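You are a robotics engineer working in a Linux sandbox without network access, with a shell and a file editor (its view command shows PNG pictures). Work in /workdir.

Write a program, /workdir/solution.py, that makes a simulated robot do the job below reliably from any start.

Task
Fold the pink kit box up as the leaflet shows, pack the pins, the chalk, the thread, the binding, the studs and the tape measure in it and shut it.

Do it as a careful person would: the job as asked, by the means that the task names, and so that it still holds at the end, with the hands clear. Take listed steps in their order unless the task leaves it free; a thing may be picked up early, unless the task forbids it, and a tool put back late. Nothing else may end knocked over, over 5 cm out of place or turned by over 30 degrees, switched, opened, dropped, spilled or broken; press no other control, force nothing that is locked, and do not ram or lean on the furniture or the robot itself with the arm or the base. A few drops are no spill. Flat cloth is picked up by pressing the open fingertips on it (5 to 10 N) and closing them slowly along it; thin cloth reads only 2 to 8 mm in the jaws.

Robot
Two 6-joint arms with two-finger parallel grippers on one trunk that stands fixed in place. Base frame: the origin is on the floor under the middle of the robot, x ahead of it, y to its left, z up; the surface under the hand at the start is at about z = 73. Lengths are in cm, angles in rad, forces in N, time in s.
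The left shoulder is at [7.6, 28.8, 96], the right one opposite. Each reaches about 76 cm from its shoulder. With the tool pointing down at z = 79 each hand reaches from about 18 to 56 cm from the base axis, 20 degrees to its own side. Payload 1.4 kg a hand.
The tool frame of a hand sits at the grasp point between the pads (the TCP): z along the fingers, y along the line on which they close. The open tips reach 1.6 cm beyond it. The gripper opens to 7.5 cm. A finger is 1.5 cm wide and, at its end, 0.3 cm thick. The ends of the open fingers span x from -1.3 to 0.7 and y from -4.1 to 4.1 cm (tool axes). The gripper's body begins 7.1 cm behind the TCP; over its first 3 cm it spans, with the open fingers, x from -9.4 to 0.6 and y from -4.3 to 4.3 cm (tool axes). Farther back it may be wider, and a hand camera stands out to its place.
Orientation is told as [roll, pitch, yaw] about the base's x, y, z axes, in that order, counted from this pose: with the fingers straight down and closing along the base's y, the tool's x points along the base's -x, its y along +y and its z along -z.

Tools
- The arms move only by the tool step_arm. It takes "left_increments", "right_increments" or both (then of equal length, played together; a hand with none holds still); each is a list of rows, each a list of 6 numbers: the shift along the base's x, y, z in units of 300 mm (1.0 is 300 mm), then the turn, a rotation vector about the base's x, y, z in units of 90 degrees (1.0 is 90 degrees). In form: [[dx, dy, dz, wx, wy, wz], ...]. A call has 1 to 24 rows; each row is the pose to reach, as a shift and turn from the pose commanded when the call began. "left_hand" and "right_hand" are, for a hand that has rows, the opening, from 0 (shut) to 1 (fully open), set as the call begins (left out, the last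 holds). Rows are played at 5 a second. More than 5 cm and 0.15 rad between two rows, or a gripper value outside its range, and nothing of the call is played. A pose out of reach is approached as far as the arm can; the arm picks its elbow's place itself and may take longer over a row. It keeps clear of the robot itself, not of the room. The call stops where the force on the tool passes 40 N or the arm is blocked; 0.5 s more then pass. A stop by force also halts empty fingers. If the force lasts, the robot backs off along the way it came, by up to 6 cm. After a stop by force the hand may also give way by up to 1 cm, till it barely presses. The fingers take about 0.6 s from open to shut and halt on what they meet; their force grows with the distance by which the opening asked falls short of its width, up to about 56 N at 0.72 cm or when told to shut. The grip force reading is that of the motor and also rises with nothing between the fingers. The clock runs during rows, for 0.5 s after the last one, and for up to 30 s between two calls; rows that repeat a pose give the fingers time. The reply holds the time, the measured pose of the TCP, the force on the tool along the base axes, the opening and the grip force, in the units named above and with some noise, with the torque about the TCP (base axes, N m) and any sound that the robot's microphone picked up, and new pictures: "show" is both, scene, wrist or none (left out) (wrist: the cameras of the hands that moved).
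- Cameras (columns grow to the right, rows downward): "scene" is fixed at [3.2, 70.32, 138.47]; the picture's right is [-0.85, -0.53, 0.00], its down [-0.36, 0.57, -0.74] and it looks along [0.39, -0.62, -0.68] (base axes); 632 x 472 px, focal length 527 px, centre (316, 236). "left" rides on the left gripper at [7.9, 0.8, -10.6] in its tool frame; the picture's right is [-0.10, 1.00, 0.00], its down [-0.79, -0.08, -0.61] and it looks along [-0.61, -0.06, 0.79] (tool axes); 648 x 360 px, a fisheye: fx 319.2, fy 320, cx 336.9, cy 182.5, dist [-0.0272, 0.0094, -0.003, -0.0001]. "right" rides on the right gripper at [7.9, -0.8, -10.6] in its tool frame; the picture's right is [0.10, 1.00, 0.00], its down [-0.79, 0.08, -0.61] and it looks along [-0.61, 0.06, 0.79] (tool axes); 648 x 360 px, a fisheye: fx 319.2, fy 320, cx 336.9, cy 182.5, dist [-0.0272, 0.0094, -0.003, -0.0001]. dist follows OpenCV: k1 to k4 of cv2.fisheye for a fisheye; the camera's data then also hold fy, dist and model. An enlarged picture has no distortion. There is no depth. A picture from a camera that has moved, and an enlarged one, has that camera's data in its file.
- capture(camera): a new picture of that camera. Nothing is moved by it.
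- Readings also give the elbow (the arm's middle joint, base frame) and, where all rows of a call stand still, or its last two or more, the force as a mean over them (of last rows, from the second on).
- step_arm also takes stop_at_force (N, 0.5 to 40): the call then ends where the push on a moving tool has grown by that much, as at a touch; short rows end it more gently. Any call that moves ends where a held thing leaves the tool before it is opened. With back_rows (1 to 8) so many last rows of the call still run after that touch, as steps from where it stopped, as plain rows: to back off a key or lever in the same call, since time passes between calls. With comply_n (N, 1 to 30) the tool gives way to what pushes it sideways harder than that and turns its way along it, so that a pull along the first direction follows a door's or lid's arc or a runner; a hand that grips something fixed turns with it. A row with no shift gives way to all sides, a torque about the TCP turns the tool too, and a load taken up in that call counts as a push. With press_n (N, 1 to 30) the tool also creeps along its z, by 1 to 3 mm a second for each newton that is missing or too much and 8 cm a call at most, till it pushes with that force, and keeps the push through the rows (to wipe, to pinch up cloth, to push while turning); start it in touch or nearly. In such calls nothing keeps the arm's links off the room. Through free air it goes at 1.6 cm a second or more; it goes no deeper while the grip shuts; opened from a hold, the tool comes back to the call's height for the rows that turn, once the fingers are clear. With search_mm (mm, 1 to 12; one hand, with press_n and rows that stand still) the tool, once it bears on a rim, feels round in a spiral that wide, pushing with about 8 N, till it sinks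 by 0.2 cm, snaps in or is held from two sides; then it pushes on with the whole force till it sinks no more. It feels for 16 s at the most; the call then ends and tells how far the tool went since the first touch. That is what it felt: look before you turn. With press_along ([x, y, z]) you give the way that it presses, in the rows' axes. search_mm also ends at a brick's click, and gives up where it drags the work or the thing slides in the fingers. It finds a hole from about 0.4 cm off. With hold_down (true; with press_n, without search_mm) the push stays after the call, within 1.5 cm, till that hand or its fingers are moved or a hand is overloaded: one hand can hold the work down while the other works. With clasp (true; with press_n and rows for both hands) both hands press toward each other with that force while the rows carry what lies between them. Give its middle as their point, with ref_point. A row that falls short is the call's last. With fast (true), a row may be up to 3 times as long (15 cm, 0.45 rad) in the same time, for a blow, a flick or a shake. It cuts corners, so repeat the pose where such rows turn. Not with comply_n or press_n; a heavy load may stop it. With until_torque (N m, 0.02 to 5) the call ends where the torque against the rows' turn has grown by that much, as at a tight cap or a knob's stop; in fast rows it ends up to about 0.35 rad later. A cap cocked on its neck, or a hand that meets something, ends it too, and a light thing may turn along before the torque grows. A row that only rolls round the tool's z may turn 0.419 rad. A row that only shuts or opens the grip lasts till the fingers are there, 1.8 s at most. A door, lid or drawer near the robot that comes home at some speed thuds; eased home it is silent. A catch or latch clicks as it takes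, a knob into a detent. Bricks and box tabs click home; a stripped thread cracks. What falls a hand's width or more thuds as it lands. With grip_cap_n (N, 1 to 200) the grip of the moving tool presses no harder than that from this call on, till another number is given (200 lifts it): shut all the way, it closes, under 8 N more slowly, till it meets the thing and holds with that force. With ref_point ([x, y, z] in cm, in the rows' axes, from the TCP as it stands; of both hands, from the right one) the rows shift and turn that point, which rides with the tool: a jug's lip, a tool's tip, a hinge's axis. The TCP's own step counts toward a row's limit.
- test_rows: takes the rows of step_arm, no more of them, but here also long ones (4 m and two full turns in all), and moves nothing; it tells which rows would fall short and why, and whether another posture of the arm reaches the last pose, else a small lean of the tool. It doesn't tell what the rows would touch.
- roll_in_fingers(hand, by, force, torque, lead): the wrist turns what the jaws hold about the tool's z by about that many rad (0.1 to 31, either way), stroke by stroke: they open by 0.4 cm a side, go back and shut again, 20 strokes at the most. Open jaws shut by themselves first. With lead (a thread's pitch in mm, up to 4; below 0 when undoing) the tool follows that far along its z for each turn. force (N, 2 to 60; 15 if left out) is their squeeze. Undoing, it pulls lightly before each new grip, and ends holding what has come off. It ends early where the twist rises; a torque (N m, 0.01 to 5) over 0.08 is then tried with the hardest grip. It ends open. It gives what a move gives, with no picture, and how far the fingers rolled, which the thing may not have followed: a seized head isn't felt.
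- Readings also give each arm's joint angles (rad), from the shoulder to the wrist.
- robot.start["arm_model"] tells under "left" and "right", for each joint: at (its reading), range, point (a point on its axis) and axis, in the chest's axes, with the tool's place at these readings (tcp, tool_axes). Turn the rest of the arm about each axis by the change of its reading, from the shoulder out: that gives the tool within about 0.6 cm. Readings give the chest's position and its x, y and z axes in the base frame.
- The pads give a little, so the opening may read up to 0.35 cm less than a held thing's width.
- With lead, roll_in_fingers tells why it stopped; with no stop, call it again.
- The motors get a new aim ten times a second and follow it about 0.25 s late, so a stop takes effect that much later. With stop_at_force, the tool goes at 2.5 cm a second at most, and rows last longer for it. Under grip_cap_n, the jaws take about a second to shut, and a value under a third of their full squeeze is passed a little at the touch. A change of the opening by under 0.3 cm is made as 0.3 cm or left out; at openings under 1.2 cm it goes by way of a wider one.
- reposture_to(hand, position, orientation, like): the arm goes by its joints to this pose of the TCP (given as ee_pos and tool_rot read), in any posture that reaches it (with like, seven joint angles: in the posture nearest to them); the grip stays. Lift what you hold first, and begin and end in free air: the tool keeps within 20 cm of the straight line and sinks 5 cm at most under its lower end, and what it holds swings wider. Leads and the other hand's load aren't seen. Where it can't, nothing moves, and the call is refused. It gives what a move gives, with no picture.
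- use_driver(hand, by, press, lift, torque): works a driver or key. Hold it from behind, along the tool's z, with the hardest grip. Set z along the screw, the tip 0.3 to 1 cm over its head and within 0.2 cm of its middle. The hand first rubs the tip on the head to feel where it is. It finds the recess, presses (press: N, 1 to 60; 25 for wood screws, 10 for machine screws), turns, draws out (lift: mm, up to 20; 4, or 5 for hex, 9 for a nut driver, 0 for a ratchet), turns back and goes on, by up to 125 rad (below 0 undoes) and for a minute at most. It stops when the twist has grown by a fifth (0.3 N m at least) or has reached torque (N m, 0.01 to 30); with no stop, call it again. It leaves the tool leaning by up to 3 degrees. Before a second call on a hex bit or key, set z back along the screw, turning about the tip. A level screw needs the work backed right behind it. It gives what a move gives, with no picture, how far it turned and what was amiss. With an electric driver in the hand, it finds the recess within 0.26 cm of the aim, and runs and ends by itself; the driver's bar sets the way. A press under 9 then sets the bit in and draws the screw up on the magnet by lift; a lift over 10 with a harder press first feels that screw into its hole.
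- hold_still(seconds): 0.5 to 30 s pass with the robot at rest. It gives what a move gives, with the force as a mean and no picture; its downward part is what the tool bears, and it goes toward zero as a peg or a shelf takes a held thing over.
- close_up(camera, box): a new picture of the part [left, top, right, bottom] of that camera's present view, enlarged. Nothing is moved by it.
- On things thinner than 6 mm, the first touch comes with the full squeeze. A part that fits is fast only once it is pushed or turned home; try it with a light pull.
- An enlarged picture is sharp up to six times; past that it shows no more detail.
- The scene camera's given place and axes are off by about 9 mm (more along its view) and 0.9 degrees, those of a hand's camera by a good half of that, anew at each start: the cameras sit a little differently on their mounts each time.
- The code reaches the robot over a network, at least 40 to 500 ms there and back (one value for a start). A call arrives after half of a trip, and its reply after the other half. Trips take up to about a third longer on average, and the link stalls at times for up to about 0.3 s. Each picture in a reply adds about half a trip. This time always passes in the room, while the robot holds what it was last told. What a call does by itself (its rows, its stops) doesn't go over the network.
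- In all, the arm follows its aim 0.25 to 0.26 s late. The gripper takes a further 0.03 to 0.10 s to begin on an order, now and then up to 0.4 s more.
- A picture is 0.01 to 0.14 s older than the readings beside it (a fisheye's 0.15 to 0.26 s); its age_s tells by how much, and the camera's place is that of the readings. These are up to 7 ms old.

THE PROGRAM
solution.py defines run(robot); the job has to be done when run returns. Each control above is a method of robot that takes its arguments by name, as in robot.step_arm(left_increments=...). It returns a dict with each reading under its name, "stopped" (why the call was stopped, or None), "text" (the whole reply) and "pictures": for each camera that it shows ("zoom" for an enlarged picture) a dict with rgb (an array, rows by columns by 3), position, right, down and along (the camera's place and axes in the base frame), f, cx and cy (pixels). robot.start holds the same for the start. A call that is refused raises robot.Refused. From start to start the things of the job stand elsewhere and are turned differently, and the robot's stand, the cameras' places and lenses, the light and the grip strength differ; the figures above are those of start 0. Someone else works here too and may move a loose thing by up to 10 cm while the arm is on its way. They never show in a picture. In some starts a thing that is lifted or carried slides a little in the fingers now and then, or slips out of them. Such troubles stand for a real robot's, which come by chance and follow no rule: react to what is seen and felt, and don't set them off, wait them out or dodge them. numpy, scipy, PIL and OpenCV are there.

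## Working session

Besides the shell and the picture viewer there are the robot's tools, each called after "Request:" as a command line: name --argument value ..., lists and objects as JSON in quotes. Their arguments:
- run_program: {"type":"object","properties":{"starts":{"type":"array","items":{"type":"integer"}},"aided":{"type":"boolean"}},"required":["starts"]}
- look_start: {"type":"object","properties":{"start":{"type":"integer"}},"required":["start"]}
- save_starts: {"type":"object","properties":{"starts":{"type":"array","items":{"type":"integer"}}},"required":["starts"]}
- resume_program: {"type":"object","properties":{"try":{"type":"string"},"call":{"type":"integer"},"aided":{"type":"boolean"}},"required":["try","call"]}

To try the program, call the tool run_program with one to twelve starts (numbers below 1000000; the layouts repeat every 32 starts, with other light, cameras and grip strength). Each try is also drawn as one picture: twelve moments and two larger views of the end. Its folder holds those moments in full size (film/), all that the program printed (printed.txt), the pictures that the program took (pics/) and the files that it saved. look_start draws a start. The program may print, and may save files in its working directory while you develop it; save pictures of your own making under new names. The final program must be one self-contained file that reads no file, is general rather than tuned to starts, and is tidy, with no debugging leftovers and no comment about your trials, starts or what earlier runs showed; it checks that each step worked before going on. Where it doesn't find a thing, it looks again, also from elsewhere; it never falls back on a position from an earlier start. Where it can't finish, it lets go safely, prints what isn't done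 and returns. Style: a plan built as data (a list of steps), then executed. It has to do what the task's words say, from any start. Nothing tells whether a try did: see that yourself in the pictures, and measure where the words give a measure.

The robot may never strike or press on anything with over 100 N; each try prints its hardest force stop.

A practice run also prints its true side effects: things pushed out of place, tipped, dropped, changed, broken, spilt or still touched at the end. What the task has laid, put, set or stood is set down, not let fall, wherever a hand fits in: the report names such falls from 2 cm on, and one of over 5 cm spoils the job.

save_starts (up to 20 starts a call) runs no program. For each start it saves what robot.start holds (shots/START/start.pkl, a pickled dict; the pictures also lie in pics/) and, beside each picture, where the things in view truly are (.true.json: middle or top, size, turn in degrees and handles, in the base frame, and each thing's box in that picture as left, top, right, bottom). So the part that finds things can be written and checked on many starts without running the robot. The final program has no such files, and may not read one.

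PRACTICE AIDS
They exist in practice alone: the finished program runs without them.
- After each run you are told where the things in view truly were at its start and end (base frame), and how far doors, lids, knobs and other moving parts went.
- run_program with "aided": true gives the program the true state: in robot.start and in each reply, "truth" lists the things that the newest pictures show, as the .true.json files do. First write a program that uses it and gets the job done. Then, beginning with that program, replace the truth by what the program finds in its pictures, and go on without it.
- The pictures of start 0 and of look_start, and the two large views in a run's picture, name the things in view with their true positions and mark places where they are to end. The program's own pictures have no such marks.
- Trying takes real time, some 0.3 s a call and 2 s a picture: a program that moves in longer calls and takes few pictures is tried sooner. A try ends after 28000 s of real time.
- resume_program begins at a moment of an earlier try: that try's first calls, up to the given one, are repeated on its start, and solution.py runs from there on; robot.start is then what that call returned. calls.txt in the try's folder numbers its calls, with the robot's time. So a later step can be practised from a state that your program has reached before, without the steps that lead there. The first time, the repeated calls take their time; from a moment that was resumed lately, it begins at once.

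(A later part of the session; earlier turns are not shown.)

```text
truly, at the start (base frame, cm): pink kit box middle [41.7, 11.1, 73.1], turned -33.0 degrees; pins middle [40.7, -36.3, 74.8], turned 175.0 degrees; pink kit box inside top [41.8, 11.3, 73.3], turned -33.0 degrees; chalk middle [32.6, -26.0, 74.7], turned 165.0 degrees; thread middle [43.4, -18.5, 74.8], turned 179.0 degrees; binding middle [33.9, -17.1, 74.8], turned 168.0 degrees; studs middle [31.2, -34.9, 74.8], turned 171.0 degrees; tape measure middle [41.9, -27.4, 74.8], turned 171.0 degrees; pink kit box left front ear middle [24.9, 9.1, 73.1], turned to -0.0 degrees (shut 90.0, open 0.0); pink kit box wall top middle [34.5, -0.1, 73.1], turned to -0.0 degrees (shut 90.0, open 0.0); pink kit box inner wall middle [33.0, -2.3, 73.1], turned to -0.0 degrees (shut 90.0, open 0.0); pink kit box front wall middle [35.9, 2.2, 73.1], turned to -0.0 degrees (shut 90.0, open 0.0); pink kit box left side middle [30.7, 18.2, 73.1], turned to 0.0 degrees (shut 90.0, open 0.0); small work board middle [37.3, -26.7, 73.4], turned 171.0 degrees; pink kit box right front ear middle [46.8, -5.0, 73.1], turned to -0.0 degrees (shut 90.0, open 0.0); pink kit box left back ear middle [36.4, 27.0, 73.1], turned to 0.0 degrees (shut 90.0, open 0.0)
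truly, at the end (base frame, cm): pink kit box middle [37.6, 5.9, 73.1], turned 1.0 degrees; pink kit box inside top [37.6, 6.1, 73.3], turned 1.0 degrees; small work board middle [37.3, -26.7, 73.4], turned 171.0 degrees; pink kit box back wall middle [37.5, 14.2, 75.6], turned to 87.5 degrees (shut 90.0, open 0.0); pink kit box left back ear middle [29.6, 13.7, 75.6], turned to 89.4 degrees (shut 90.0, open 0.0); pink kit box lid middle [37.6, 6.7, 77.7], turned to 94.1 degrees (shut 90.0, open 0.0); pink kit box right lid wing middle [47.7, 6.5, 75.9], turned to 92.7 degrees (shut 90.0, open 0.0); pink kit box right side middle [48.3, 6.1, 75.6], turned to 89.5 degrees (shut 90.0, open 0.0); pink kit box wall top middle [37.7, -1.9, 78.0], turned to 83.1 degrees (shut 90.0, open 0.0); pink kit box left lid wing middle [27.5, 6.3, 75.9], turned to 91.8 degrees (shut 90.0, open 0.0); pink kit box left side middle [27.0, 5.8, 75.6], turned to 89.6 degrees (shut 90.0, open 0.0); pink kit box front wall middle [37.7, -2.2, 75.6], turned to 89.4 degrees (shut 90.0, open 0.0); pink kit box inner wall middle [37.7, -1.5, 75.7], turned to 96.0 degrees (shut 90.0, open 0.0); pink kit box lid flap middle [37.7, -1.1, 75.5], turned to 85.6 degrees (shut 90.0, open 0.0); pink kit box left front ear middle [30.0, -2.0, 75.6], turned to 89.6 degrees (shut 90.0, open 0.0)
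truly, parts that move: pink kit box left front ear turns from 90 (shut) to 0 (open) degrees: -0 at the start, -18.3 to 147.9 on the way, 89.6 at the end; pink kit box wall top turns from 90 (shut) to 0 (open) degrees: -0 at the start, -0 to 85.4 on the way, 83.1 at the end; pink kit box inner wall turns from 90 (shut) to 0 (open) degrees: -0 at the start, -0 to 125.3 on the way, 96 at the end; pink kit box front wall turns from 90 (shut) to 0 (open) degrees: -0 at the start, -0.2 to 90.6 on the way, 89.4 at the end; pink kit box left side turns from 90 (shut) to 0 (open) degrees: 0 at the start, 0 to 144.1 on the way, 89.6 at the end; pink kit box right front ear turns from 90 (shut) to 0 (open) degrees: -0 at the start, -20.2 to 154.7 on the way, 89.6 at the end; pink kit box left back ear turns from 90 (shut) to 0 (open) degrees: 0 at the start, -18.6 to 147.8 on the way, 89.4 at the end; pink kit box left lid wing turns from 90 (shut) to 0 (open) degrees: 0 at the start, 0 to 155.1 on the way, 91.8 at the end
While folding the left wing: the flap has slipped out
The box is folded, packed and shut.

start 208: the program ran to its end; ended at 1741 s after 679 calls; force stops 0; side effects: none; picture: runs/125_start208/film.png
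truly, at the start (base frame, cm): pink kit box middle [36.9, 13.4, 73.1], turned -98.0 degrees; pins middle [34.8, -22.7, 74.8], turned 33.0 degrees; pink kit box inside top [37.1, 13.4, 73.3], turned -98.0 degrees; chalk middle [47.5, -25.9, 74.7], turned 23.0 degrees; thread middle [43.5, -38.4, 74.8], turned 37.0 degrees; binding middle [51.9, -33.7, 74.8], turned 26.0 degrees; studs middle [43.1, -18.0, 74.8], turned 29.0 degrees; tape measure middle [39.3, -30.5, 74.8], turned 29.0 degrees; small work board middle [43.3, -28.2, 73.4], turned 29.0 degrees; pink kit box right front ear middle [24.5, 1.9, 73.1], turned to -0.0 degrees (shut 90.0, open 0.0); pink kit box right side middle [35.1, 0.5, 73.1], turned to 0.0 degrees (shut 90.0, open 0.0); pink kit box front wall middle [26.4, 14.9, 73.1], turned to -0.0 degrees (shut 90.0, open 0.0); pink kit box wall top middle [23.7, 15.2, 73.1], turned to -0.0 degrees (shut 90.0, open 0.0); pink kit box inner wall middle [21.1, 15.6, 73.1], turned to -0.0 degrees (shut 90.0, open 0.0); pink kit box right back ear middle [45.5, -1.0, 73.1], turned to 0.0 degrees (shut 90.0, open 0.0); pink kit box back wall middle [47.4, 11.9, 73.1], turned to -0.0 degrees (shut 90.0, open 0.0)
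truly, at the end (base frame, cm): pink kit box back wall middle [32.2, 23.3, 75.6], turned to 87.5 degrees (shut 90.0, open 0.0); pink kit box lid middle [32.8, 15.8, 77.7], turned to 94.1 degrees (shut 90.0, open 0.0); pink kit box right lid wing middle [42.9, 16.3, 75.9], turned to 92.7 degrees (shut 90.0, open 0.0); pink kit box right side middle [43.5, 15.9, 75.6], turned to 90.2 degrees (shut 90.0, open 0.0); small work board middle [43.3, -28.2, 73.4], turned 29.0 degrees; pink kit box left back ear middle [24.3, 22.2, 75.6], turned to 89.4 degrees (shut 90.0, open 0.0); pink kit box wall top middle [33.5, 7.2, 78.0], turned to 81.5 degrees (shut 90.0, open 0.0); pink kit box left lid wing middle [22.8, 14.7, 75.9], turned to 91.8 degrees (shut 90.0, open 0.0); pink kit box inner wall middle [33.5, 7.6, 75.7], turned to 97.6 degrees (shut 90.0, open 0.0); pink kit box left side middle [22.3, 14.2, 75.6], turned to 89.5 degrees (shut 90.0, open 0.0); pink kit box front wall middle [33.6, 6.9, 75.6], turned to 89.5 degrees (shut 90.0, open 0.0); pink kit box left front ear middle [25.8, 6.6, 75.6], turned to 89.6 degrees (shut 90.0, open 0.0)
truly, parts that move: pink kit box right front ear turns from 90 (shut) to 0 (open) degrees: -0 at the start, -17.5 to 154.5 on the way, 89.6 at the end; pink kit box right side turns from 90 (shut) to 0 (open) degrees: 0 at the start, 0 to 143.8 on the way, 90.2 at the end; pink kit box front wall turns from 90 (shut) to 0 (open) degrees: -0 at the start, -0.3 to 90.6 on the way, 89.5 at the end; pink kit box wall top turns from 90 (shut) to 0 (open) degrees: -0 at the start, -0.6 to 82.6 on the way, 81.5 at the end; pink kit box inner wall turns from 90 (shut) to 0 (open) degrees: -0 at the start, -0.1 to 125.5 on the way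, 97.6 at the end; pink kit box right back ear turns from 90 (shut) to 0 (open) degrees: 0 at the start, -17.9 to 154.6 on the way, 89.4 at the end; pink kit box back wall turns from 90 (shut) to 0 (open) degrees: -0 at the start, -2.3 to 90.5 on the way, 87.5 at the end; pink kit box left side turns from 90 (shut) to 0 (open) degrees: 0 at the start, 0 to 143.2 on the way, 89.5 at the end
While folding the left side: the flap has slipped out
The box is folded, packed and shut.

start 209: the program ran to its end; ended at 1700 s after 632 calls; force stops 1, the hardest at 40 N; side effects: none; picture: runs/125_start209/film.png
truly, at the start (base frame, cm): pink kit box middle [40.9, 13.9, 73.1], turned 56.0 degrees; pins middle [28.5, -35.8, 74.8], turned 140.0 degrees; pink kit box inside top [40.8, 14.0, 73.3], turned 56.0 degrees; chalk middle [27.8, -22.6, 74.7], turned 130.0 degrees; thread middle [40.9, -22.8, 74.8], turned 144.0 degrees; binding middle [34.0, -16.1, 74.8], turned 133.0 degrees; studs middle [21.5, -29.1, 74.8], turned 136.0 degrees; tape measure middle [34.6, -29.1, 74.8], turned 136.0 degrees; pink kit box left side middle [33.7, 3.0, 73.1], turned to 0.0 degrees (shut 90.0, open 0.0); pink kit box left back ear middle [24.9, 8.9, 73.1], turned to 0.0 degrees (shut 90.0, open 0.0); pink kit box left front ear middle [42.6, -2.9, 73.1], turned to -0.0 degrees (shut 90.0, open 0.0); pink kit box left lid wing middle [16.8, 15.5, 73.1], turned to 0.0 degrees (shut 90.0, open 0.0); small work board middle [31.2, -25.9, 73.4], turned 136.0 degrees; pink kit box back wall middle [32.1, 19.8, 73.1], turned to -0.0 degrees (shut 90.0, open 0.0); pink kit box front wall middle [49.7, 8.0, 73.1], turned to -0.0 degrees (shut 90.0, open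 0.0); pink kit box wall top middle [52.0, 6.5, 73.1], turned to -0.0 degrees (shut 90.0, open 0.0)
truly, at the end (base frame, cm): pink kit box middle [33.3, 9.8, 73.1], turned -3.0 degrees; pink kit box back wall middle [33.7, 18.1, 75.6], turned to 87.5 degrees (shut 90.0, open 0.0); small work board middle [31.2, -25.9, 73.4], turned 136.0 degrees; pink kit box lid middle [33.3, 10.5, 77.7], turned to 94.2 degrees (shut 90.0, open 0.0); pink kit box left back ear middle [25.7, 18.0, 75.6], turned to 89.6 degrees (shut 90.0, open 0.0); pink kit box right lid wing middle [43.4, 9.8, 75.9], turned to 92.3 degrees (shut 90.0, open 0.0); pink kit box right side middle [43.9, 9.3, 75.6], turned to 89.9 degrees (shut 90.0, open 0.0); pink kit box left lid wing middle [23.2, 10.7, 75.9], turned to 92.4 degrees (shut 90.0, open 0.0); pink kit box wall top middle [32.9, 2.0, 78.0], turned to 81.8 degrees (shut 90.0, open 0.0); pink kit box left side middle [22.6, 10.3, 75.6], turned to 89.5 degrees (shut 90.0, open 0.0); pink kit box inner wall middle [33.0, 2.4, 75.7], turned to 97.2 degrees (shut 90.0, open 0.0); pink kit box front wall middle [32.9, 1.6, 75.6], turned to 89.5 degrees (shut 90.0, open 0.0); kit box leaflet middle [75.5, 19.1, 86.3], turned -87.0 degrees
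truly, parts that move: pink kit box left side turns from 90 (shut) to 0 (open) degrees: 0 at the start, 0 to 143.5 on the way, 89.5 at the end; pink kit box left back ear turns from 90 (shut) to 0 (open) degrees: 0 at the start, -17.2 to 147.4 on the way, 89.6 at the end; pink kit box left front ear turns from 90 (shut) to 0 (open) degrees: -0 at the start, -16.9 to 147.1 on the way, 89.6 at the end; pink kit box left lid wing turns from 90 (shut) to 0 (open) degrees: 0 at the start, 0 to 156.4 on the way, 92.4 at the end; pink kit box back wall turns from 90 (shut) to 0 (open) degrees: -0 at the start, -1.1 to 90.5 on the way, 87.5 at the end; pink kit box front wall turns from 90 (shut) to 0 (open) degrees: -0 at the start, -0.4 to 90.7 on the way, 89.5 at the end; pink kit box wall top turns from 90 (shut) to 0 (open) degrees: -0 at the start, -0.7 to 83 on the way, 81.8 at the end; pink kit box right back ear turns from 90 (shut) to 0 (open) degrees: 0 at the start, -13.3 to 154.4 on the way, 89.5 at the end
While lifting the left side: stopped in row 8 (left hand): the force on the tool passed its limit at 40 N (the readings are from after the stop); the commanded pose is now the measured one
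The box is folded, packed and shut.

start 210: the program ran to its end; ended at 2030 s after 723 calls; force stops 0; side effects: none; picture: runs/125_start210/film.png
truly, at the start (base frame, cm): pink kit box middle [42.4, 15.1, 73.1], turned -88.0 degrees; pins middle [56.7, -8.7, 74.8], turned -57.0 degrees; pink kit box inside top [42.6, 15.1, 73.3], turned -88.0 degrees; chalk middle [53.6, -21.5, 74.7], turned -67.0 degrees; thread middle [41.0, -17.6, 74.8], turned -53.0 degrees; binding middle [45.8, -26.0, 74.8], turned -64.0 degrees; studs middle [61.4, -17.1, 74.8], turned -61.0 degrees; tape measure middle [49.0, -13.3, 74.8], turned -61.0 degrees; pink kit box front wall middle [31.9, 14.8, 73.1], turned to -0.0 degrees (shut 90.0, open 0.0); pink kit box wall top middle [29.1, 14.7, 73.1], turned to -0.0 degrees (shut 90.0, open 0.0); pink kit box right front ear middle [32.1, 1.7, 73.1], turned to -0.0 degrees (shut 90.0, open 0.0); pink kit box inner wall middle [26.4, 14.6, 73.1], turned to -0.0 degrees (shut 90.0, open 0.0); small work board middle [51.2, -17.3, 73.4], turned -61.0 degrees; pink kit box right side middle [42.9, 2.0, 73.1], turned to 0.0 degrees (shut 90.0, open 0.0); pink kit box left front ear middle [31.3, 27.8, 73.1], turned to -0.0 degrees (shut 90.0, open 0.0); pink kit box left side middle [42.0, 28.2, 73.1], turned to 0.0 degrees (shut 90.0, open 0.0)
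truly, at the end (base frame, cm): pink kit box middle [38.4, 7.6, 73.1], turned 6.0 degrees; pink kit box inside top [38.4, 7.7, 73.3], turned 6.0 degrees; pink kit box back wall middle [37.5, 15.8, 75.6], turned to 87.5 degrees (shut 90.0, open 0.0); pink kit box lid middle [38.3, 8.3, 77.7], turned to 94.4 degrees (shut 90.0, open 0.0); pink kit box left back ear middle [29.6, 14.5, 75.6], turned to 89.4 degrees (shut 90.0, open 0.0); small work board middle [51.3, -17.3, 73.4], turned -61.0 degrees; pink kit box right side middle [49.0, 8.7, 75.6], turned to 89.6 degrees (shut 90.0, open 0.0); pink kit box left lid wing middle [28.3, 6.9, 75.8], turned to 92.1 degrees (shut 90.0, open 0.0); pink kit box left side middle [27.8, 6.4, 75.6], turned to 89.7 degrees (shut 90.0, open 0.0); pink kit box wall top middle [39.3, -0.2, 78.0], turned to 84.4 degrees (shut 90.0, open 0.0); pink kit box front wall middle [39.3, -0.6, 75.6], turned to 89.4 degrees (shut 90.0, open 0.0); pink kit box inner wall middle [39.2, 0.1, 75.7], turned to 94.7 degrees (shut 90.0, open 0.0)
truly, parts that move: pink kit box front wall turns from 90 (shut) to 0 (open) degrees: -0 at the start, -0.2 to 90.7 on the way, 89.4 at the end; pink kit box wall top turns from 90 (shut) to 0 (open) degrees: -0 at the start, -0.4 to 86 on the way, 84.4 at the end; pink kit box right front ear turns from 90 (shut) to 0 (open) degrees: -0 at the start, -18.3 to 153.9 on the way, 89.6 at the end; pink kit box inner wall turns from 90 (shut) to 0 (open) degrees: -0 at the start, -0.1 to 126.6 on the way, 94.7 at the end; pink kit box right side turns from 90 (shut) to 0 (open) degrees: 0 at the start, 0 to 144.1 on the way, 89.6 at the end; pink kit box left front ear turns from 90 (shut) to 0 (open) degrees: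 -0 at the start, -14.4 to 147.3 on the way, 89.6 at the end; pink kit box left side turns from 90 (shut) to 0 (open) degrees: 0 at the start, 0 to 142.9 on the way, 89.7 at the end; pink kit box right back ear turns from 90 (shut) to 0 (open) degrees: 0 at the start, -18.6 to 146.8 on the way, 89.5 at the end
While folding the lid flap: the flap has slipped out
The box is folded, packed and shut.

start 211: the program ran to its end; ended at 1979 s after 729 calls; force stops 0; side effects: none; picture: runs/125_start211/film.png
truly, at the start (base frame, cm): pink kit box middle [48.1, 23.5, 73.1], turned 43.0 degrees; pins middle [39.0, -13.5, 74.8], turned 74.0 degrees; pink kit box inside top [48.0, 23.7, 73.3], turned 43.0 degrees; chalk middle [50.7, -7.6, 74.7], turned 64.0 degrees; thread middle [55.9, -19.7, 74.8], turned 78.0 degrees; binding middle [59.2, -10.7, 74.8], turned 67.0 degrees; studs middle [42.3, -4.5, 74.8], turned 70.0 degrees; tape measure middle [47.5, -16.4, 74.8], turned 70.0 degrees; pink kit box left side middle [38.5, 14.7, 73.1], turned to 0.0 degrees (shut 90.0, open 0.0); pink kit box left back ear middle [31.4, 22.5, 73.1], turned to 0.0 degrees (shut 90.0, open 0.0); pink kit box left front ear middle [45.8, 6.8, 73.1], turned to -0.0 degrees (shut 90.0, open 0.0); small work board middle [49.1, -12.1, 73.4], turned 70.0 degrees; pink kit box left lid wing middle [25.1, 30.8, 73.1], turned to 0.0 degrees (shut 90.0, open 0.0); pink kit box back wall middle [41.0, 31.3, 73.1], turned to -0.0 degrees (shut 90.0, open 0.0); pink kit box front wall middle [55.3, 15.7, 73.1], turned to -0.0 degrees (shut 90.0, open 0.0); pink kit box wall top middle [57.1, 13.7, 73.1], turned to -0.0 degrees (shut 90.0, open 0.0)
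truly, at the end (base frame, cm): pink kit box back wall middle [32.2, 24.0, 75.6], turned to 87.5 degrees (shut 90.0, open 0.0); pink kit box lid middle [31.8, 16.4, 77.8], turned to 93.9 degrees (shut 90.0, open 0.0); pink kit box right lid wing middle [41.8, 15.6, 75.9], turned to 92.7 degrees (shut 90.0, open 0.0); pink kit box right side middle [42.4, 15.1, 75.6], turned to 89.8 degrees (shut 90.0, open 0.0); pink kit box left back ear middle [24.2, 24.0, 75.6], turned to 89.4 degrees (shut 90.0, open 0.0); pink kit box wall top middle [31.3, 7.9, 78.0], turned to 83.0 degrees (shut 90.0, open 0.0); small work board middle [49.1, -12.3, 73.4], turned 70.0 degrees; pink kit box left lid wing middle [21.6, 16.7, 75.9], turned to 91.8 degrees (shut 90.0, open 0.0); pink kit box inner wall middle [31.3, 8.2, 75.7], turned to 96.1 degrees (shut 90.0, open 0.0); pink kit box left side middle [21.1, 16.3, 75.6], turned to 89.5 degrees (shut 90.0, open 0.0); pink kit box front wall middle [31.3, 7.5, 75.6], turned to 89.4 degrees (shut 90.0, open 0.0)
truly, parts that move: pink kit box left side turns from 90 (shut) to 0 (open) degrees: 0 at the start, 0 to 142.2 on the way, 89.5 at the end; pink kit box left back ear turns from 90 (shut) to 0 (open) degrees: 0 at the start, -13.2 to 146.3 on the way, 89.4 at the end; pink kit box left front ear turns from 90 (shut) to 0 (open) degrees: -0 at the start, -13 to 147.8 on the way, 89.6 at the end; pink kit box left lid wing turns from 90 (shut) to 0 (open) degrees: 0 at the start, 0 to 155.6 on the way, 91.8 at the end; pink kit box back wall turns from 90 (shut) to 0 (open) degrees: -0 at the start, -1.7 to 90.5 on the way, 87.5 at the end; pink kit box front wall turns from 90 (shut) to 0 (open) degrees: -0 at the start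, -0.3 to 90.7 on the way, 89.4 at the end; pink kit box wall top turns from 90 (shut) to 0 (open) degrees: -0 at the start, -1.5 to 84.3 on the way, 83 at the end; pink kit box lid turns from 90 (shut) to 0 (open) degrees: 0 at the start, -0.2 to 93.9 on the way, 93.9 at the end
While packing the chalk: the chalk lay elsewhere
The box is folded, packed and shut.

start 258: the program ran to its end; ended at 2442 s after 977 calls; force stops 1, the hardest at 40 N; side effects: none; picture: runs/125_start258/film.png
truly, at the start (base frame, cm): pink kit box middle [33.4, 25.7, 73.1], turned 11.0 degrees; pins middle [65.4, 2.1, 74.8], turned -80.0 degrees; pink kit box inside top [33.4, 25.9, 73.3], turned 11.0 degrees; chalk middle [57.4, -8.3, 74.7], turned -90.0 degrees; thread middle [47.5, 0.4, 74.8], turned -76.0 degrees; binding middle [48.4, -9.2, 74.8], turned -87.0 degrees; studs middle [66.3, -7.4, 74.8], turned -84.0 degrees; tape measure middle [56.4, 1.0, 74.8], turned -84.0 degrees; pink kit box front wall middle [35.5, 15.3, 73.1], turned to -0.0 degrees (shut 90.0, open 0.0); pink kit box wall top middle [36.1, 12.7, 73.1], turned to -0.0 degrees (shut 90.0, open 0.0); pink kit box inner wall middle [36.6, 10.0, 73.1], turned to -0.0 degrees (shut 90.0, open 0.0); pink kit box left side middle [20.6, 23.1, 73.1], turned to 0.0 degrees (shut 90.0, open 0.0); pink kit box left front ear middle [22.8, 12.6, 73.1], turned to -0.0 degrees (shut 90.0, open 0.0); pink kit box right side middle [46.2, 28.3, 73.1], turned to 0.0 degrees (shut 90.0, open 0.0); pink kit box back wall middle [31.4, 36.1, 73.1], turned to -0.0 degrees (shut 90.0, open 0.0); pink kit box right front ear middle [48.4, 17.8, 73.1], turned to -0.0 degrees (shut 90.0, open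 0.0)
truly, at the end (base frame, cm): pink kit box inside top [32.0, 16.0, 73.3], turned 7.0 degrees; pink kit box lid middle [32.0, 16.5, 77.7], turned to 94.1 degrees (shut 90.0, open 0.0); pink kit box back wall middle [31.1, 24.1, 75.6], turned to 87.5 degrees (shut 90.0, open 0.0); pink kit box right side middle [42.7, 17.1, 75.6], turned to 89.5 degrees (shut 90.0, open 0.0); pink kit box left back ear middle [23.3, 22.7, 75.5], turned to 89.4 degrees (shut 90.0, open 0.0); pink kit box wall top middle [33.0, 8.0, 78.0], turned to 82.5 degrees (shut 90.0, open 0.0); kit box leaflet middle [55.7, 54.0, 86.3], turned -59.0 degrees; pink kit box lid flap middle [32.9, 8.9, 75.6], turned to 85.6 degrees (shut 90.0, open 0.0); pink kit box inner wall middle [32.9, 8.4, 75.7], turned to 96.6 degrees (shut 90.0, open 0.0); pink kit box left lid wing middle [22.0, 15.1, 75.9], turned to 92.5 degrees (shut 90.0, open 0.0); pink kit box front wall middle [33.0, 7.7, 75.6], turned to 89.4 degrees (shut 90.0, open 0.0); pink kit box left side middle [21.5, 14.6, 75.6], turned to 90.0 degrees (shut 90.0, open 0.0)
truly, parts that move: pink kit box front wall turns from 90 (shut) to 0 (open) degrees: -0 at the start, -0.3 to 90.6 on the way, 89.4 at the end; pink kit box wall top turns from 90 (shut) to 0 (open) degrees: -0 at the start, -0.6 to 84.6 on the way, 82.5 at the end; pink kit box inner wall turns from 90 (shut) to 0 (open) degrees: -0 at the start, -0 to 126.3 on the way, 96.6 at the end; pink kit box left side turns from 90 (shut) to 0 (open) degrees: 0 at the start, 0 to 143 on the way, 90 at the end; pink kit box left front ear turns from 90 (shut) to 0 (open) degrees: -0 at the start, -14.6 to 146.6 on the way, 89.6 at the end; pink kit box right side turns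 from 90 (shut) to 0 (open) degrees: 0 at the start, 0 to 143.6 on the way, 89.5 at the end; pink kit box back wall turns from 90 (shut) to 0 (open) degrees: -0 at the start, -1 to 90.5 on the way, 87.5 at the end; pink kit box right front ear turns from 90 (shut) to 0 (open) degrees: -0 at the start, -17 to 154.7 on the way, 89.6 at the end
While lifting the left side: stopped in row 9 (left hand): the force on the tool passed its limit at 40 N (the readings are from after the stop); the commanded pose is now the measured one
While folding the lid flap: the flap lies too flat
The box is folded, packed and shut.

start 292: the program ran to its end; ended at 1115 s after 452 calls; force stops 0; side effects: none; picture: runs/125_start292/film.png
truly, at the start (base frame, cm): pink kit box middle [30.0, 17.3, 73.1], turned -55.0 degrees; pins middle [43.3, -11.4, 74.8], turned 114.0 degrees; pink kit box inside top [30.1, 17.4, 73.3], turned -55.0 degrees; chalk middle [48.6, 0.7, 74.7], turned 104.0 degrees; thread middle [60.3, -5.3, 74.8], turned 118.0 degrees; binding middle [57.0, 3.8, 74.8], turned 107.0 degrees; studs middle [40.1, -2.3, 74.8], turned 110.0 degrees; tape measure middle [51.7, -8.1, 74.8], turned 110.0 degrees; pink kit box back wall middle [38.7, 23.3, 73.1], turned to -0.0 degrees (shut 90.0, open 0.0); pink kit box right side middle [37.4, 6.5, 73.1], turned to 0.0 degrees (shut 90.0, open 0.0); pink kit box right back ear middle [46.0, 12.5, 73.1], turned to 0.0 degrees (shut 90.0, open 0.0); pink kit box front wall middle [21.2, 11.3, 73.1], turned to -0.0 degrees (shut 90.0, open 0.0); pink kit box right front ear middle [28.5, 0.4, 73.1], turned to -0.0 degrees (shut 90.0, open 0.0); pink kit box lid middle [47.0, 29.0, 73.1],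 turned to 0.0 degrees (shut 90.0, open 0.0); pink kit box wall top middle [19.0, 9.7, 73.1], turned to -0.0 degrees (shut 90.0, open 0.0); pink kit box left side middle [22.6, 28.1, 73.1], turned to 0.0 degrees (shut 90.0, open 0.0)
truly, at the end (base frame, cm): pink kit box middle [25.6, 36.2, 73.1], turned -169.0 degrees; pins middle [43.3, -11.4, 74.8], turned 114.0 degrees; pink kit box inside top [25.6, 36.0, 73.3], turned -169.0 degrees; chalk middle [48.6, 0.7, 74.7], turned 104.0 degrees; thread middle [60.3, -5.3, 74.8], turned 118.0 degrees; binding middle [57.0, 3.8, 74.8], turned 107.0 degrees; studs middle [40.1, -2.3, 74.8], turned 110.0 degrees; tape measure middle [51.7, -8.1, 74.8], turned 110.0 degrees; pink kit box left back ear middle [38.5, 28.0, 75.5], turned to -7.4 degrees (shut 90.0, open 0.0); pink kit box left side middle [36.2, 38.2, 75.6], turned to 85.9 degrees (shut 90.0, open 0.0); pink kit box left front ear middle [31.9, 45.5, 75.8], turned to 87.4 degrees (shut 90.0, open 0.0); pink kit box left lid wing middle [41.4, 17.9, 73.2], turned to 0.1 degrees (shut 90.0, open 0.0); pink kit box back wall middle [27.6, 25.8, 73.2], turned to 0.1 degrees (shut 90.0, open 0.0); pink kit box lid middle [29.5, 15.9, 73.2], turned to -0.1 degrees (shut 90.0, open 0.0); pink kit box inner wall middle [23.0, 49.5, 78.7], turned to 22.6 degrees (shut 90.0, open 0.0); pink kit box right back ear middle [16.7, 23.8, 75.5], turned to -4.4 degrees (shut 90.0, open 0.0)
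truly, parts that move: pink kit box back wall turns from 90 (shut) to 0 (open) degrees: -0 at the start, -1.6 to 5.5 on the way, 0.1 at the end; pink kit box right side turns from 90 (shut) to 0 (open) degrees: 0 at the start, 0 to 143.8 on the way, 86.1 at the end; pink kit box right back ear turns from 90 (shut) to 0 (open) degrees: 0 at the start, -17.9 to 0.2 on the way, -4.4 at the end; pink kit box front wall turns from 90 (shut) to 0 (open) degrees: -0 at the start, -0.2 to 69.6 on the way, 38.6 at the end; pink kit box right front ear turns from 90 (shut) to 0 (open) degrees: -0 at the start, -17.6 to 154.3 on the way, 91.7 at the end; pink kit box lid turns from 90 (shut) to 0 (open) degrees: 0 at the start, -0.2 to 1.8 on the way, -0.1 at the end; pink kit box wall top turns from 90 (shut) to 0 (open) degrees: -0 at the start, -1.1 to 14 on the way, 1.4 at the end; pink kit box left side turns from 90 (shut) to 0 (open) degrees: 0 at the start, 0 to 145 on the way, 85.9 at the end
Not done: raising the front wall, locking the inner wall, turning in the right back ear, turning in the left back ear, lifting the right wing, folding the right wing, lifting the left wing, folding the left wing, lifting the lid flap, folding the lid flap, turning in the right back ear, turning in the left back ear, fetching the pins, packing the pins, fetching the chalk, packing the chalk, fetching the thread, packing the thread, fetching the binding, packing the binding, fetching the studs, packing the studs, fetching the tape measure, packing the tape measure, lifting the right wing, folding the right wing, lifting the left wing, folding the left wing, lifting the lid flap, folding the lid flap, squaring the back ears, raising the back wall, shutting the lid

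start 227: the program ran to its end; ended at 2161 s after 768 calls; force stops 0; side effects: none; picture: runs/125_start227/film.png
truly, at the start (base frame, cm): pink kit box middle [35.7, 22.5, 73.1], turned -50.0 degrees; pins middle [30.2, -7.4, 74.8], turned 30.0 degrees; pink kit box inside top [35.9, 22.6, 73.3], turned -50.0 degrees; chalk middle [42.8, -11.2, 74.7], turned 20.0 degrees; thread middle [38.2, -23.5, 74.8], turned 34.0 degrees; binding middle [46.8, -19.2, 74.8], turned 23.0 degrees; studs middle [38.8, -3.1, 74.8], turned 26.0 degrees; tape measure middle [34.4, -15.3, 74.8], turned 26.0 degrees; small work board middle [38.5, -13.3, 73.4], turned 26.0 degrees; pink kit box right front ear middle [35.8, 5.6, 73.1], turned to -0.0 degrees (shut 90.0, open 0.0); pink kit box front wall middle [27.6, 15.7, 73.1], turned to -0.0 degrees (shut 90.0, open 0.0); pink kit box wall top middle [25.5, 14.0, 73.1], turned to -0.0 degrees (shut 90.0, open 0.0); pink kit box inner wall middle [23.4, 12.3, 73.1], turned to -0.0 degrees (shut 90.0, open 0.0); pink kit box right side middle [44.1, 12.5, 73.1], turned to 0.0 degrees (shut 90.0, open 0.0); pink kit box left front ear middle [19.1, 25.7, 73.1], turned to -0.0 degrees (shut 90.0, open 0.0); pink kit box left side middle [27.4, 32.6, 73.1], turned to 0.0 degrees (shut 90.0, open 0.0)
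truly, at the end (base frame, cm): pink kit box middle [30.8, 17.8, 73.1], turned 7.0 degrees; pink kit box lid middle [30.8, 18.5, 77.7], turned to 94.1 degrees (shut 90.0, open 0.0); pink kit box right side middle [41.4, 19.1, 75.6], turned to 90.1 degrees (shut 90.0, open 0.0); pink kit box back wall middle [29.8, 26.0, 75.6], turned to 87.5 degrees (shut 90.0, open 0.0); pink kit box wall top middle [31.8, 10.0, 78.0], turned to 83.7 degrees (shut 90.0, open 0.0); pink kit box left back ear middle [22.0, 24.7, 75.6], turned to 89.4 degrees (shut 90.0, open 0.0); small work board middle [38.5, -13.3, 73.4], turned 26.0 degrees; pink kit box inner wall middle [31.7, 10.4, 75.7], turned to 95.4 degrees (shut 90.0, open 0.0); pink kit box front wall middle [31.8, 9.7, 75.6], turned to 89.4 degrees (shut 90.0, open 0.0); pink kit box left lid wing middle [20.7, 17.1, 75.9], turned to 91.7 degrees (shut 90.0, open 0.0); pink kit box left side middle [20.3, 16.6, 75.6], turned to 89.5 degrees (shut 90.0, open 0.0)
truly, parts that move: pink kit box right front ear turns from 90 (shut) to 0 (open) degrees: -0 at the start, -19.6 to 154.4 on the way, 89.6 at the end; pink kit box front wall turns from 90 (shut) to 0 (open) degrees: -0 at the start, -0.2 to 90.7 on the way, 89.4 at the end; pink kit box wall top turns from 90 (shut) to 0 (open) degrees: -0 at the start, -0.2 to 86.1 on the way, 83.7 at the end; pink kit box inner wall turns from 90 (shut) to 0 (open) degrees: -0 at the start, -0.1 to 126.9 on the way, 95.4 at the end; pink kit box right side turns from 90 (shut) to 0 (open) degrees: 0 at the start, 0 to 144.6 on the way, 90.1 at the end; pink kit box left front ear turns from 90 (shut) to 0 (open) degrees: -0 at the start, -17.1 to 147.5 on the way, 89.6 at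 the end; pink kit box left side turns from 90 (shut) to 0 (open) degrees: 0 at the start, 0 to 143.6 on the way, 89.5 at the end; pink kit box back wall turns from 90 (shut) to 0 (open) degrees: -0 at the start, -0.7 to 90.5 on the way, 87.5 at the end
While folding the lid flap: the flap lies too flat
The box is folded, packed and shut.

start 229: the program ran to its end; ended at 1767 s after 666 calls; force stops 0; side effects: none; picture: runs/125_start229/film.png
truly, at the start (base frame, cm): pink kit box middle [32.2, 27.2, 73.1], turned -19.0 degrees; pins middle [26.8, -24.7, 74.8], turned 100.0 degrees; pink kit box inside top [32.3, 27.3, 73.3], turned -19.0 degrees; chalk middle [34.7, -14.2, 74.7], turned 90.0 degrees; thread middle [44.7, -22.8, 74.8], turned 104.0 degrees; binding middle [43.7, -13.2, 74.8], turned 93.0 degrees; studs middle [25.8, -15.2, 74.8], turned 96.0 degrees; tape measure middle [35.7, -23.5, 74.8], turned 96.0 degrees; small work board middle [35.2, -19.0, 73.4], turned 96.0 degrees; pink kit box inner wall middle [27.1, 12.0, 73.1], turned to -0.0 degrees (shut 90.0, open 0.0); pink kit box wall top middle [27.9, 14.6, 73.1], turned to -0.0 degrees (shut 90.0, open 0.0); pink kit box front wall middle [28.8, 17.2, 73.1], turned to -0.0 degrees (shut 90.0, open 0.0); pink kit box right front ear middle [41.1, 12.8, 73.1], turned to -0.0 degrees (shut 90.0, open 0.0); pink kit box left front ear middle [16.4, 21.2, 73.1], turned to -0.0 degrees (shut 90.0, open 0.0); pink kit box right side middle [44.6, 23.0, 73.1], turned to 0.0 degrees (shut 90.0, open 0.0); pink kit box left side middle [19.9, 31.4, 73.1], turned to 0.0 degrees (shut 90.0, open 0.0)
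truly, at the end (base frame, cm): pink kit box middle [32.6, 14.2, 73.1], turned 2.0 degrees; pink kit box back wall middle [32.4, 22.5, 75.6], turned to 87.5 degrees (shut 90.0, open 0.0); pink kit box lid middle [32.6, 14.9, 77.7], turned to 94.2 degrees (shut 90.0, open 0.0); pink kit box right lid wing middle [42.7, 15.0, 75.9], turned to 92.8 degrees (shut 90.0, open 0.0); pink kit box right side middle [43.3, 14.6, 75.6], turned to 89.7 degrees (shut 90.0, open 0.0); small work board middle [35.3, -19.0, 73.4], turned 96.0 degrees; pink kit box left back ear middle [24.4, 21.8, 75.6], turned to 89.5 degrees (shut 90.0, open 0.0); pink kit box wall top middle [32.9, 6.4, 78.0], turned to 82.9 degrees (shut 90.0, open 0.0); pink kit box left lid wing middle [22.5, 14.3, 75.9], turned to 91.8 degrees (shut 90.0, open 0.0); pink kit box inner wall middle [32.9, 6.7, 75.7], turned to 96.2 degrees (shut 90.0, open 0.0); pink kit box left side middle [22.0, 13.9, 75.6], turned to 89.5 degrees (shut 90.0, open 0.0); pink kit box front wall middle [32.9, 6.0, 75.6], turned to 89.4 degrees (shut 90.0, open 0.0); pink kit box left front ear middle [25.1, 6.1, 75.6], turned to 89.6 degrees (shut 90.0, open 0.0)
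truly, parts that move: pink kit box inner wall turns from 90 (shut) to 0 (open) degrees: -0 at the start, -0 to 127.6 on the way, 96.2 at the end; pink kit box wall top turns from 90 (shut) to 0 (open) degrees: -0 at the start, -0.6 to 84.3 on the way, 82.9 at the end; pink kit box front wall turns from 90 (shut) to 0 (open) degrees: -0 at the start, -0.2 to 90.7 on the way, 89.4 at the end; pink kit box right front ear turns from 90 (shut) to 0 (open) degrees: -0 at the start, -19.9 to 154.4 on the way, 89.6 at the end; pink kit box left front ear turns from 90 (shut) to 0 (open) degrees: -0 at the start, -19.5 to 147.9 on the way, 89.6 at the end; pink kit box right side turns from 90 (shut) to 0 (open) degrees: 0 at the start, 0 to 144.7 on the way, 89.7 at the end; pink kit box left side turns from 90 (shut) to 0 (open) degrees: 0 at the start, 0 to 144.5 on the way, 89.5 at the end; pink kit box right back ear turns from 90 (shut) to 0 (open) degrees: 0 at the start, -20.3 to 154.5 on the way, 89.4 at the end
While folding the lid flap: the flap lies too flat
The box is folded, packed and shut.
```

```bash
cd /workdir && cmp solution.py bak/final_123.py && echo same && ./fin 125 && ls runs/125_start292 && cat runs/125_start292/printed.txt | tail -80
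```

```text
same
calls.txt
film
film.png
pics
printed.txt
solution.py
Not done: raising the front wall, locking the inner wall, turning in the right back ear, turning in the left back ear, lifting the right wing, folding the right wing, lifting the left wing, folding the left wing, lifting the lid flap, folding the lid flap, turning in the right back ear, turning in the left back ear, fetching the pins, packing the pins, fetching the chalk, packing the chalk, fetching the thread, packing the thread, fetching the binding, packing the binding, fetching the studs, packing the studs, fetching the tape measure, packing the tape measure, lifting the right wing, folding the right wing, lifting the left wing, folding the left wing, lifting the lid flap, folding the lid flap, squaring the back ears, raising the back wall, shutting the lid
```

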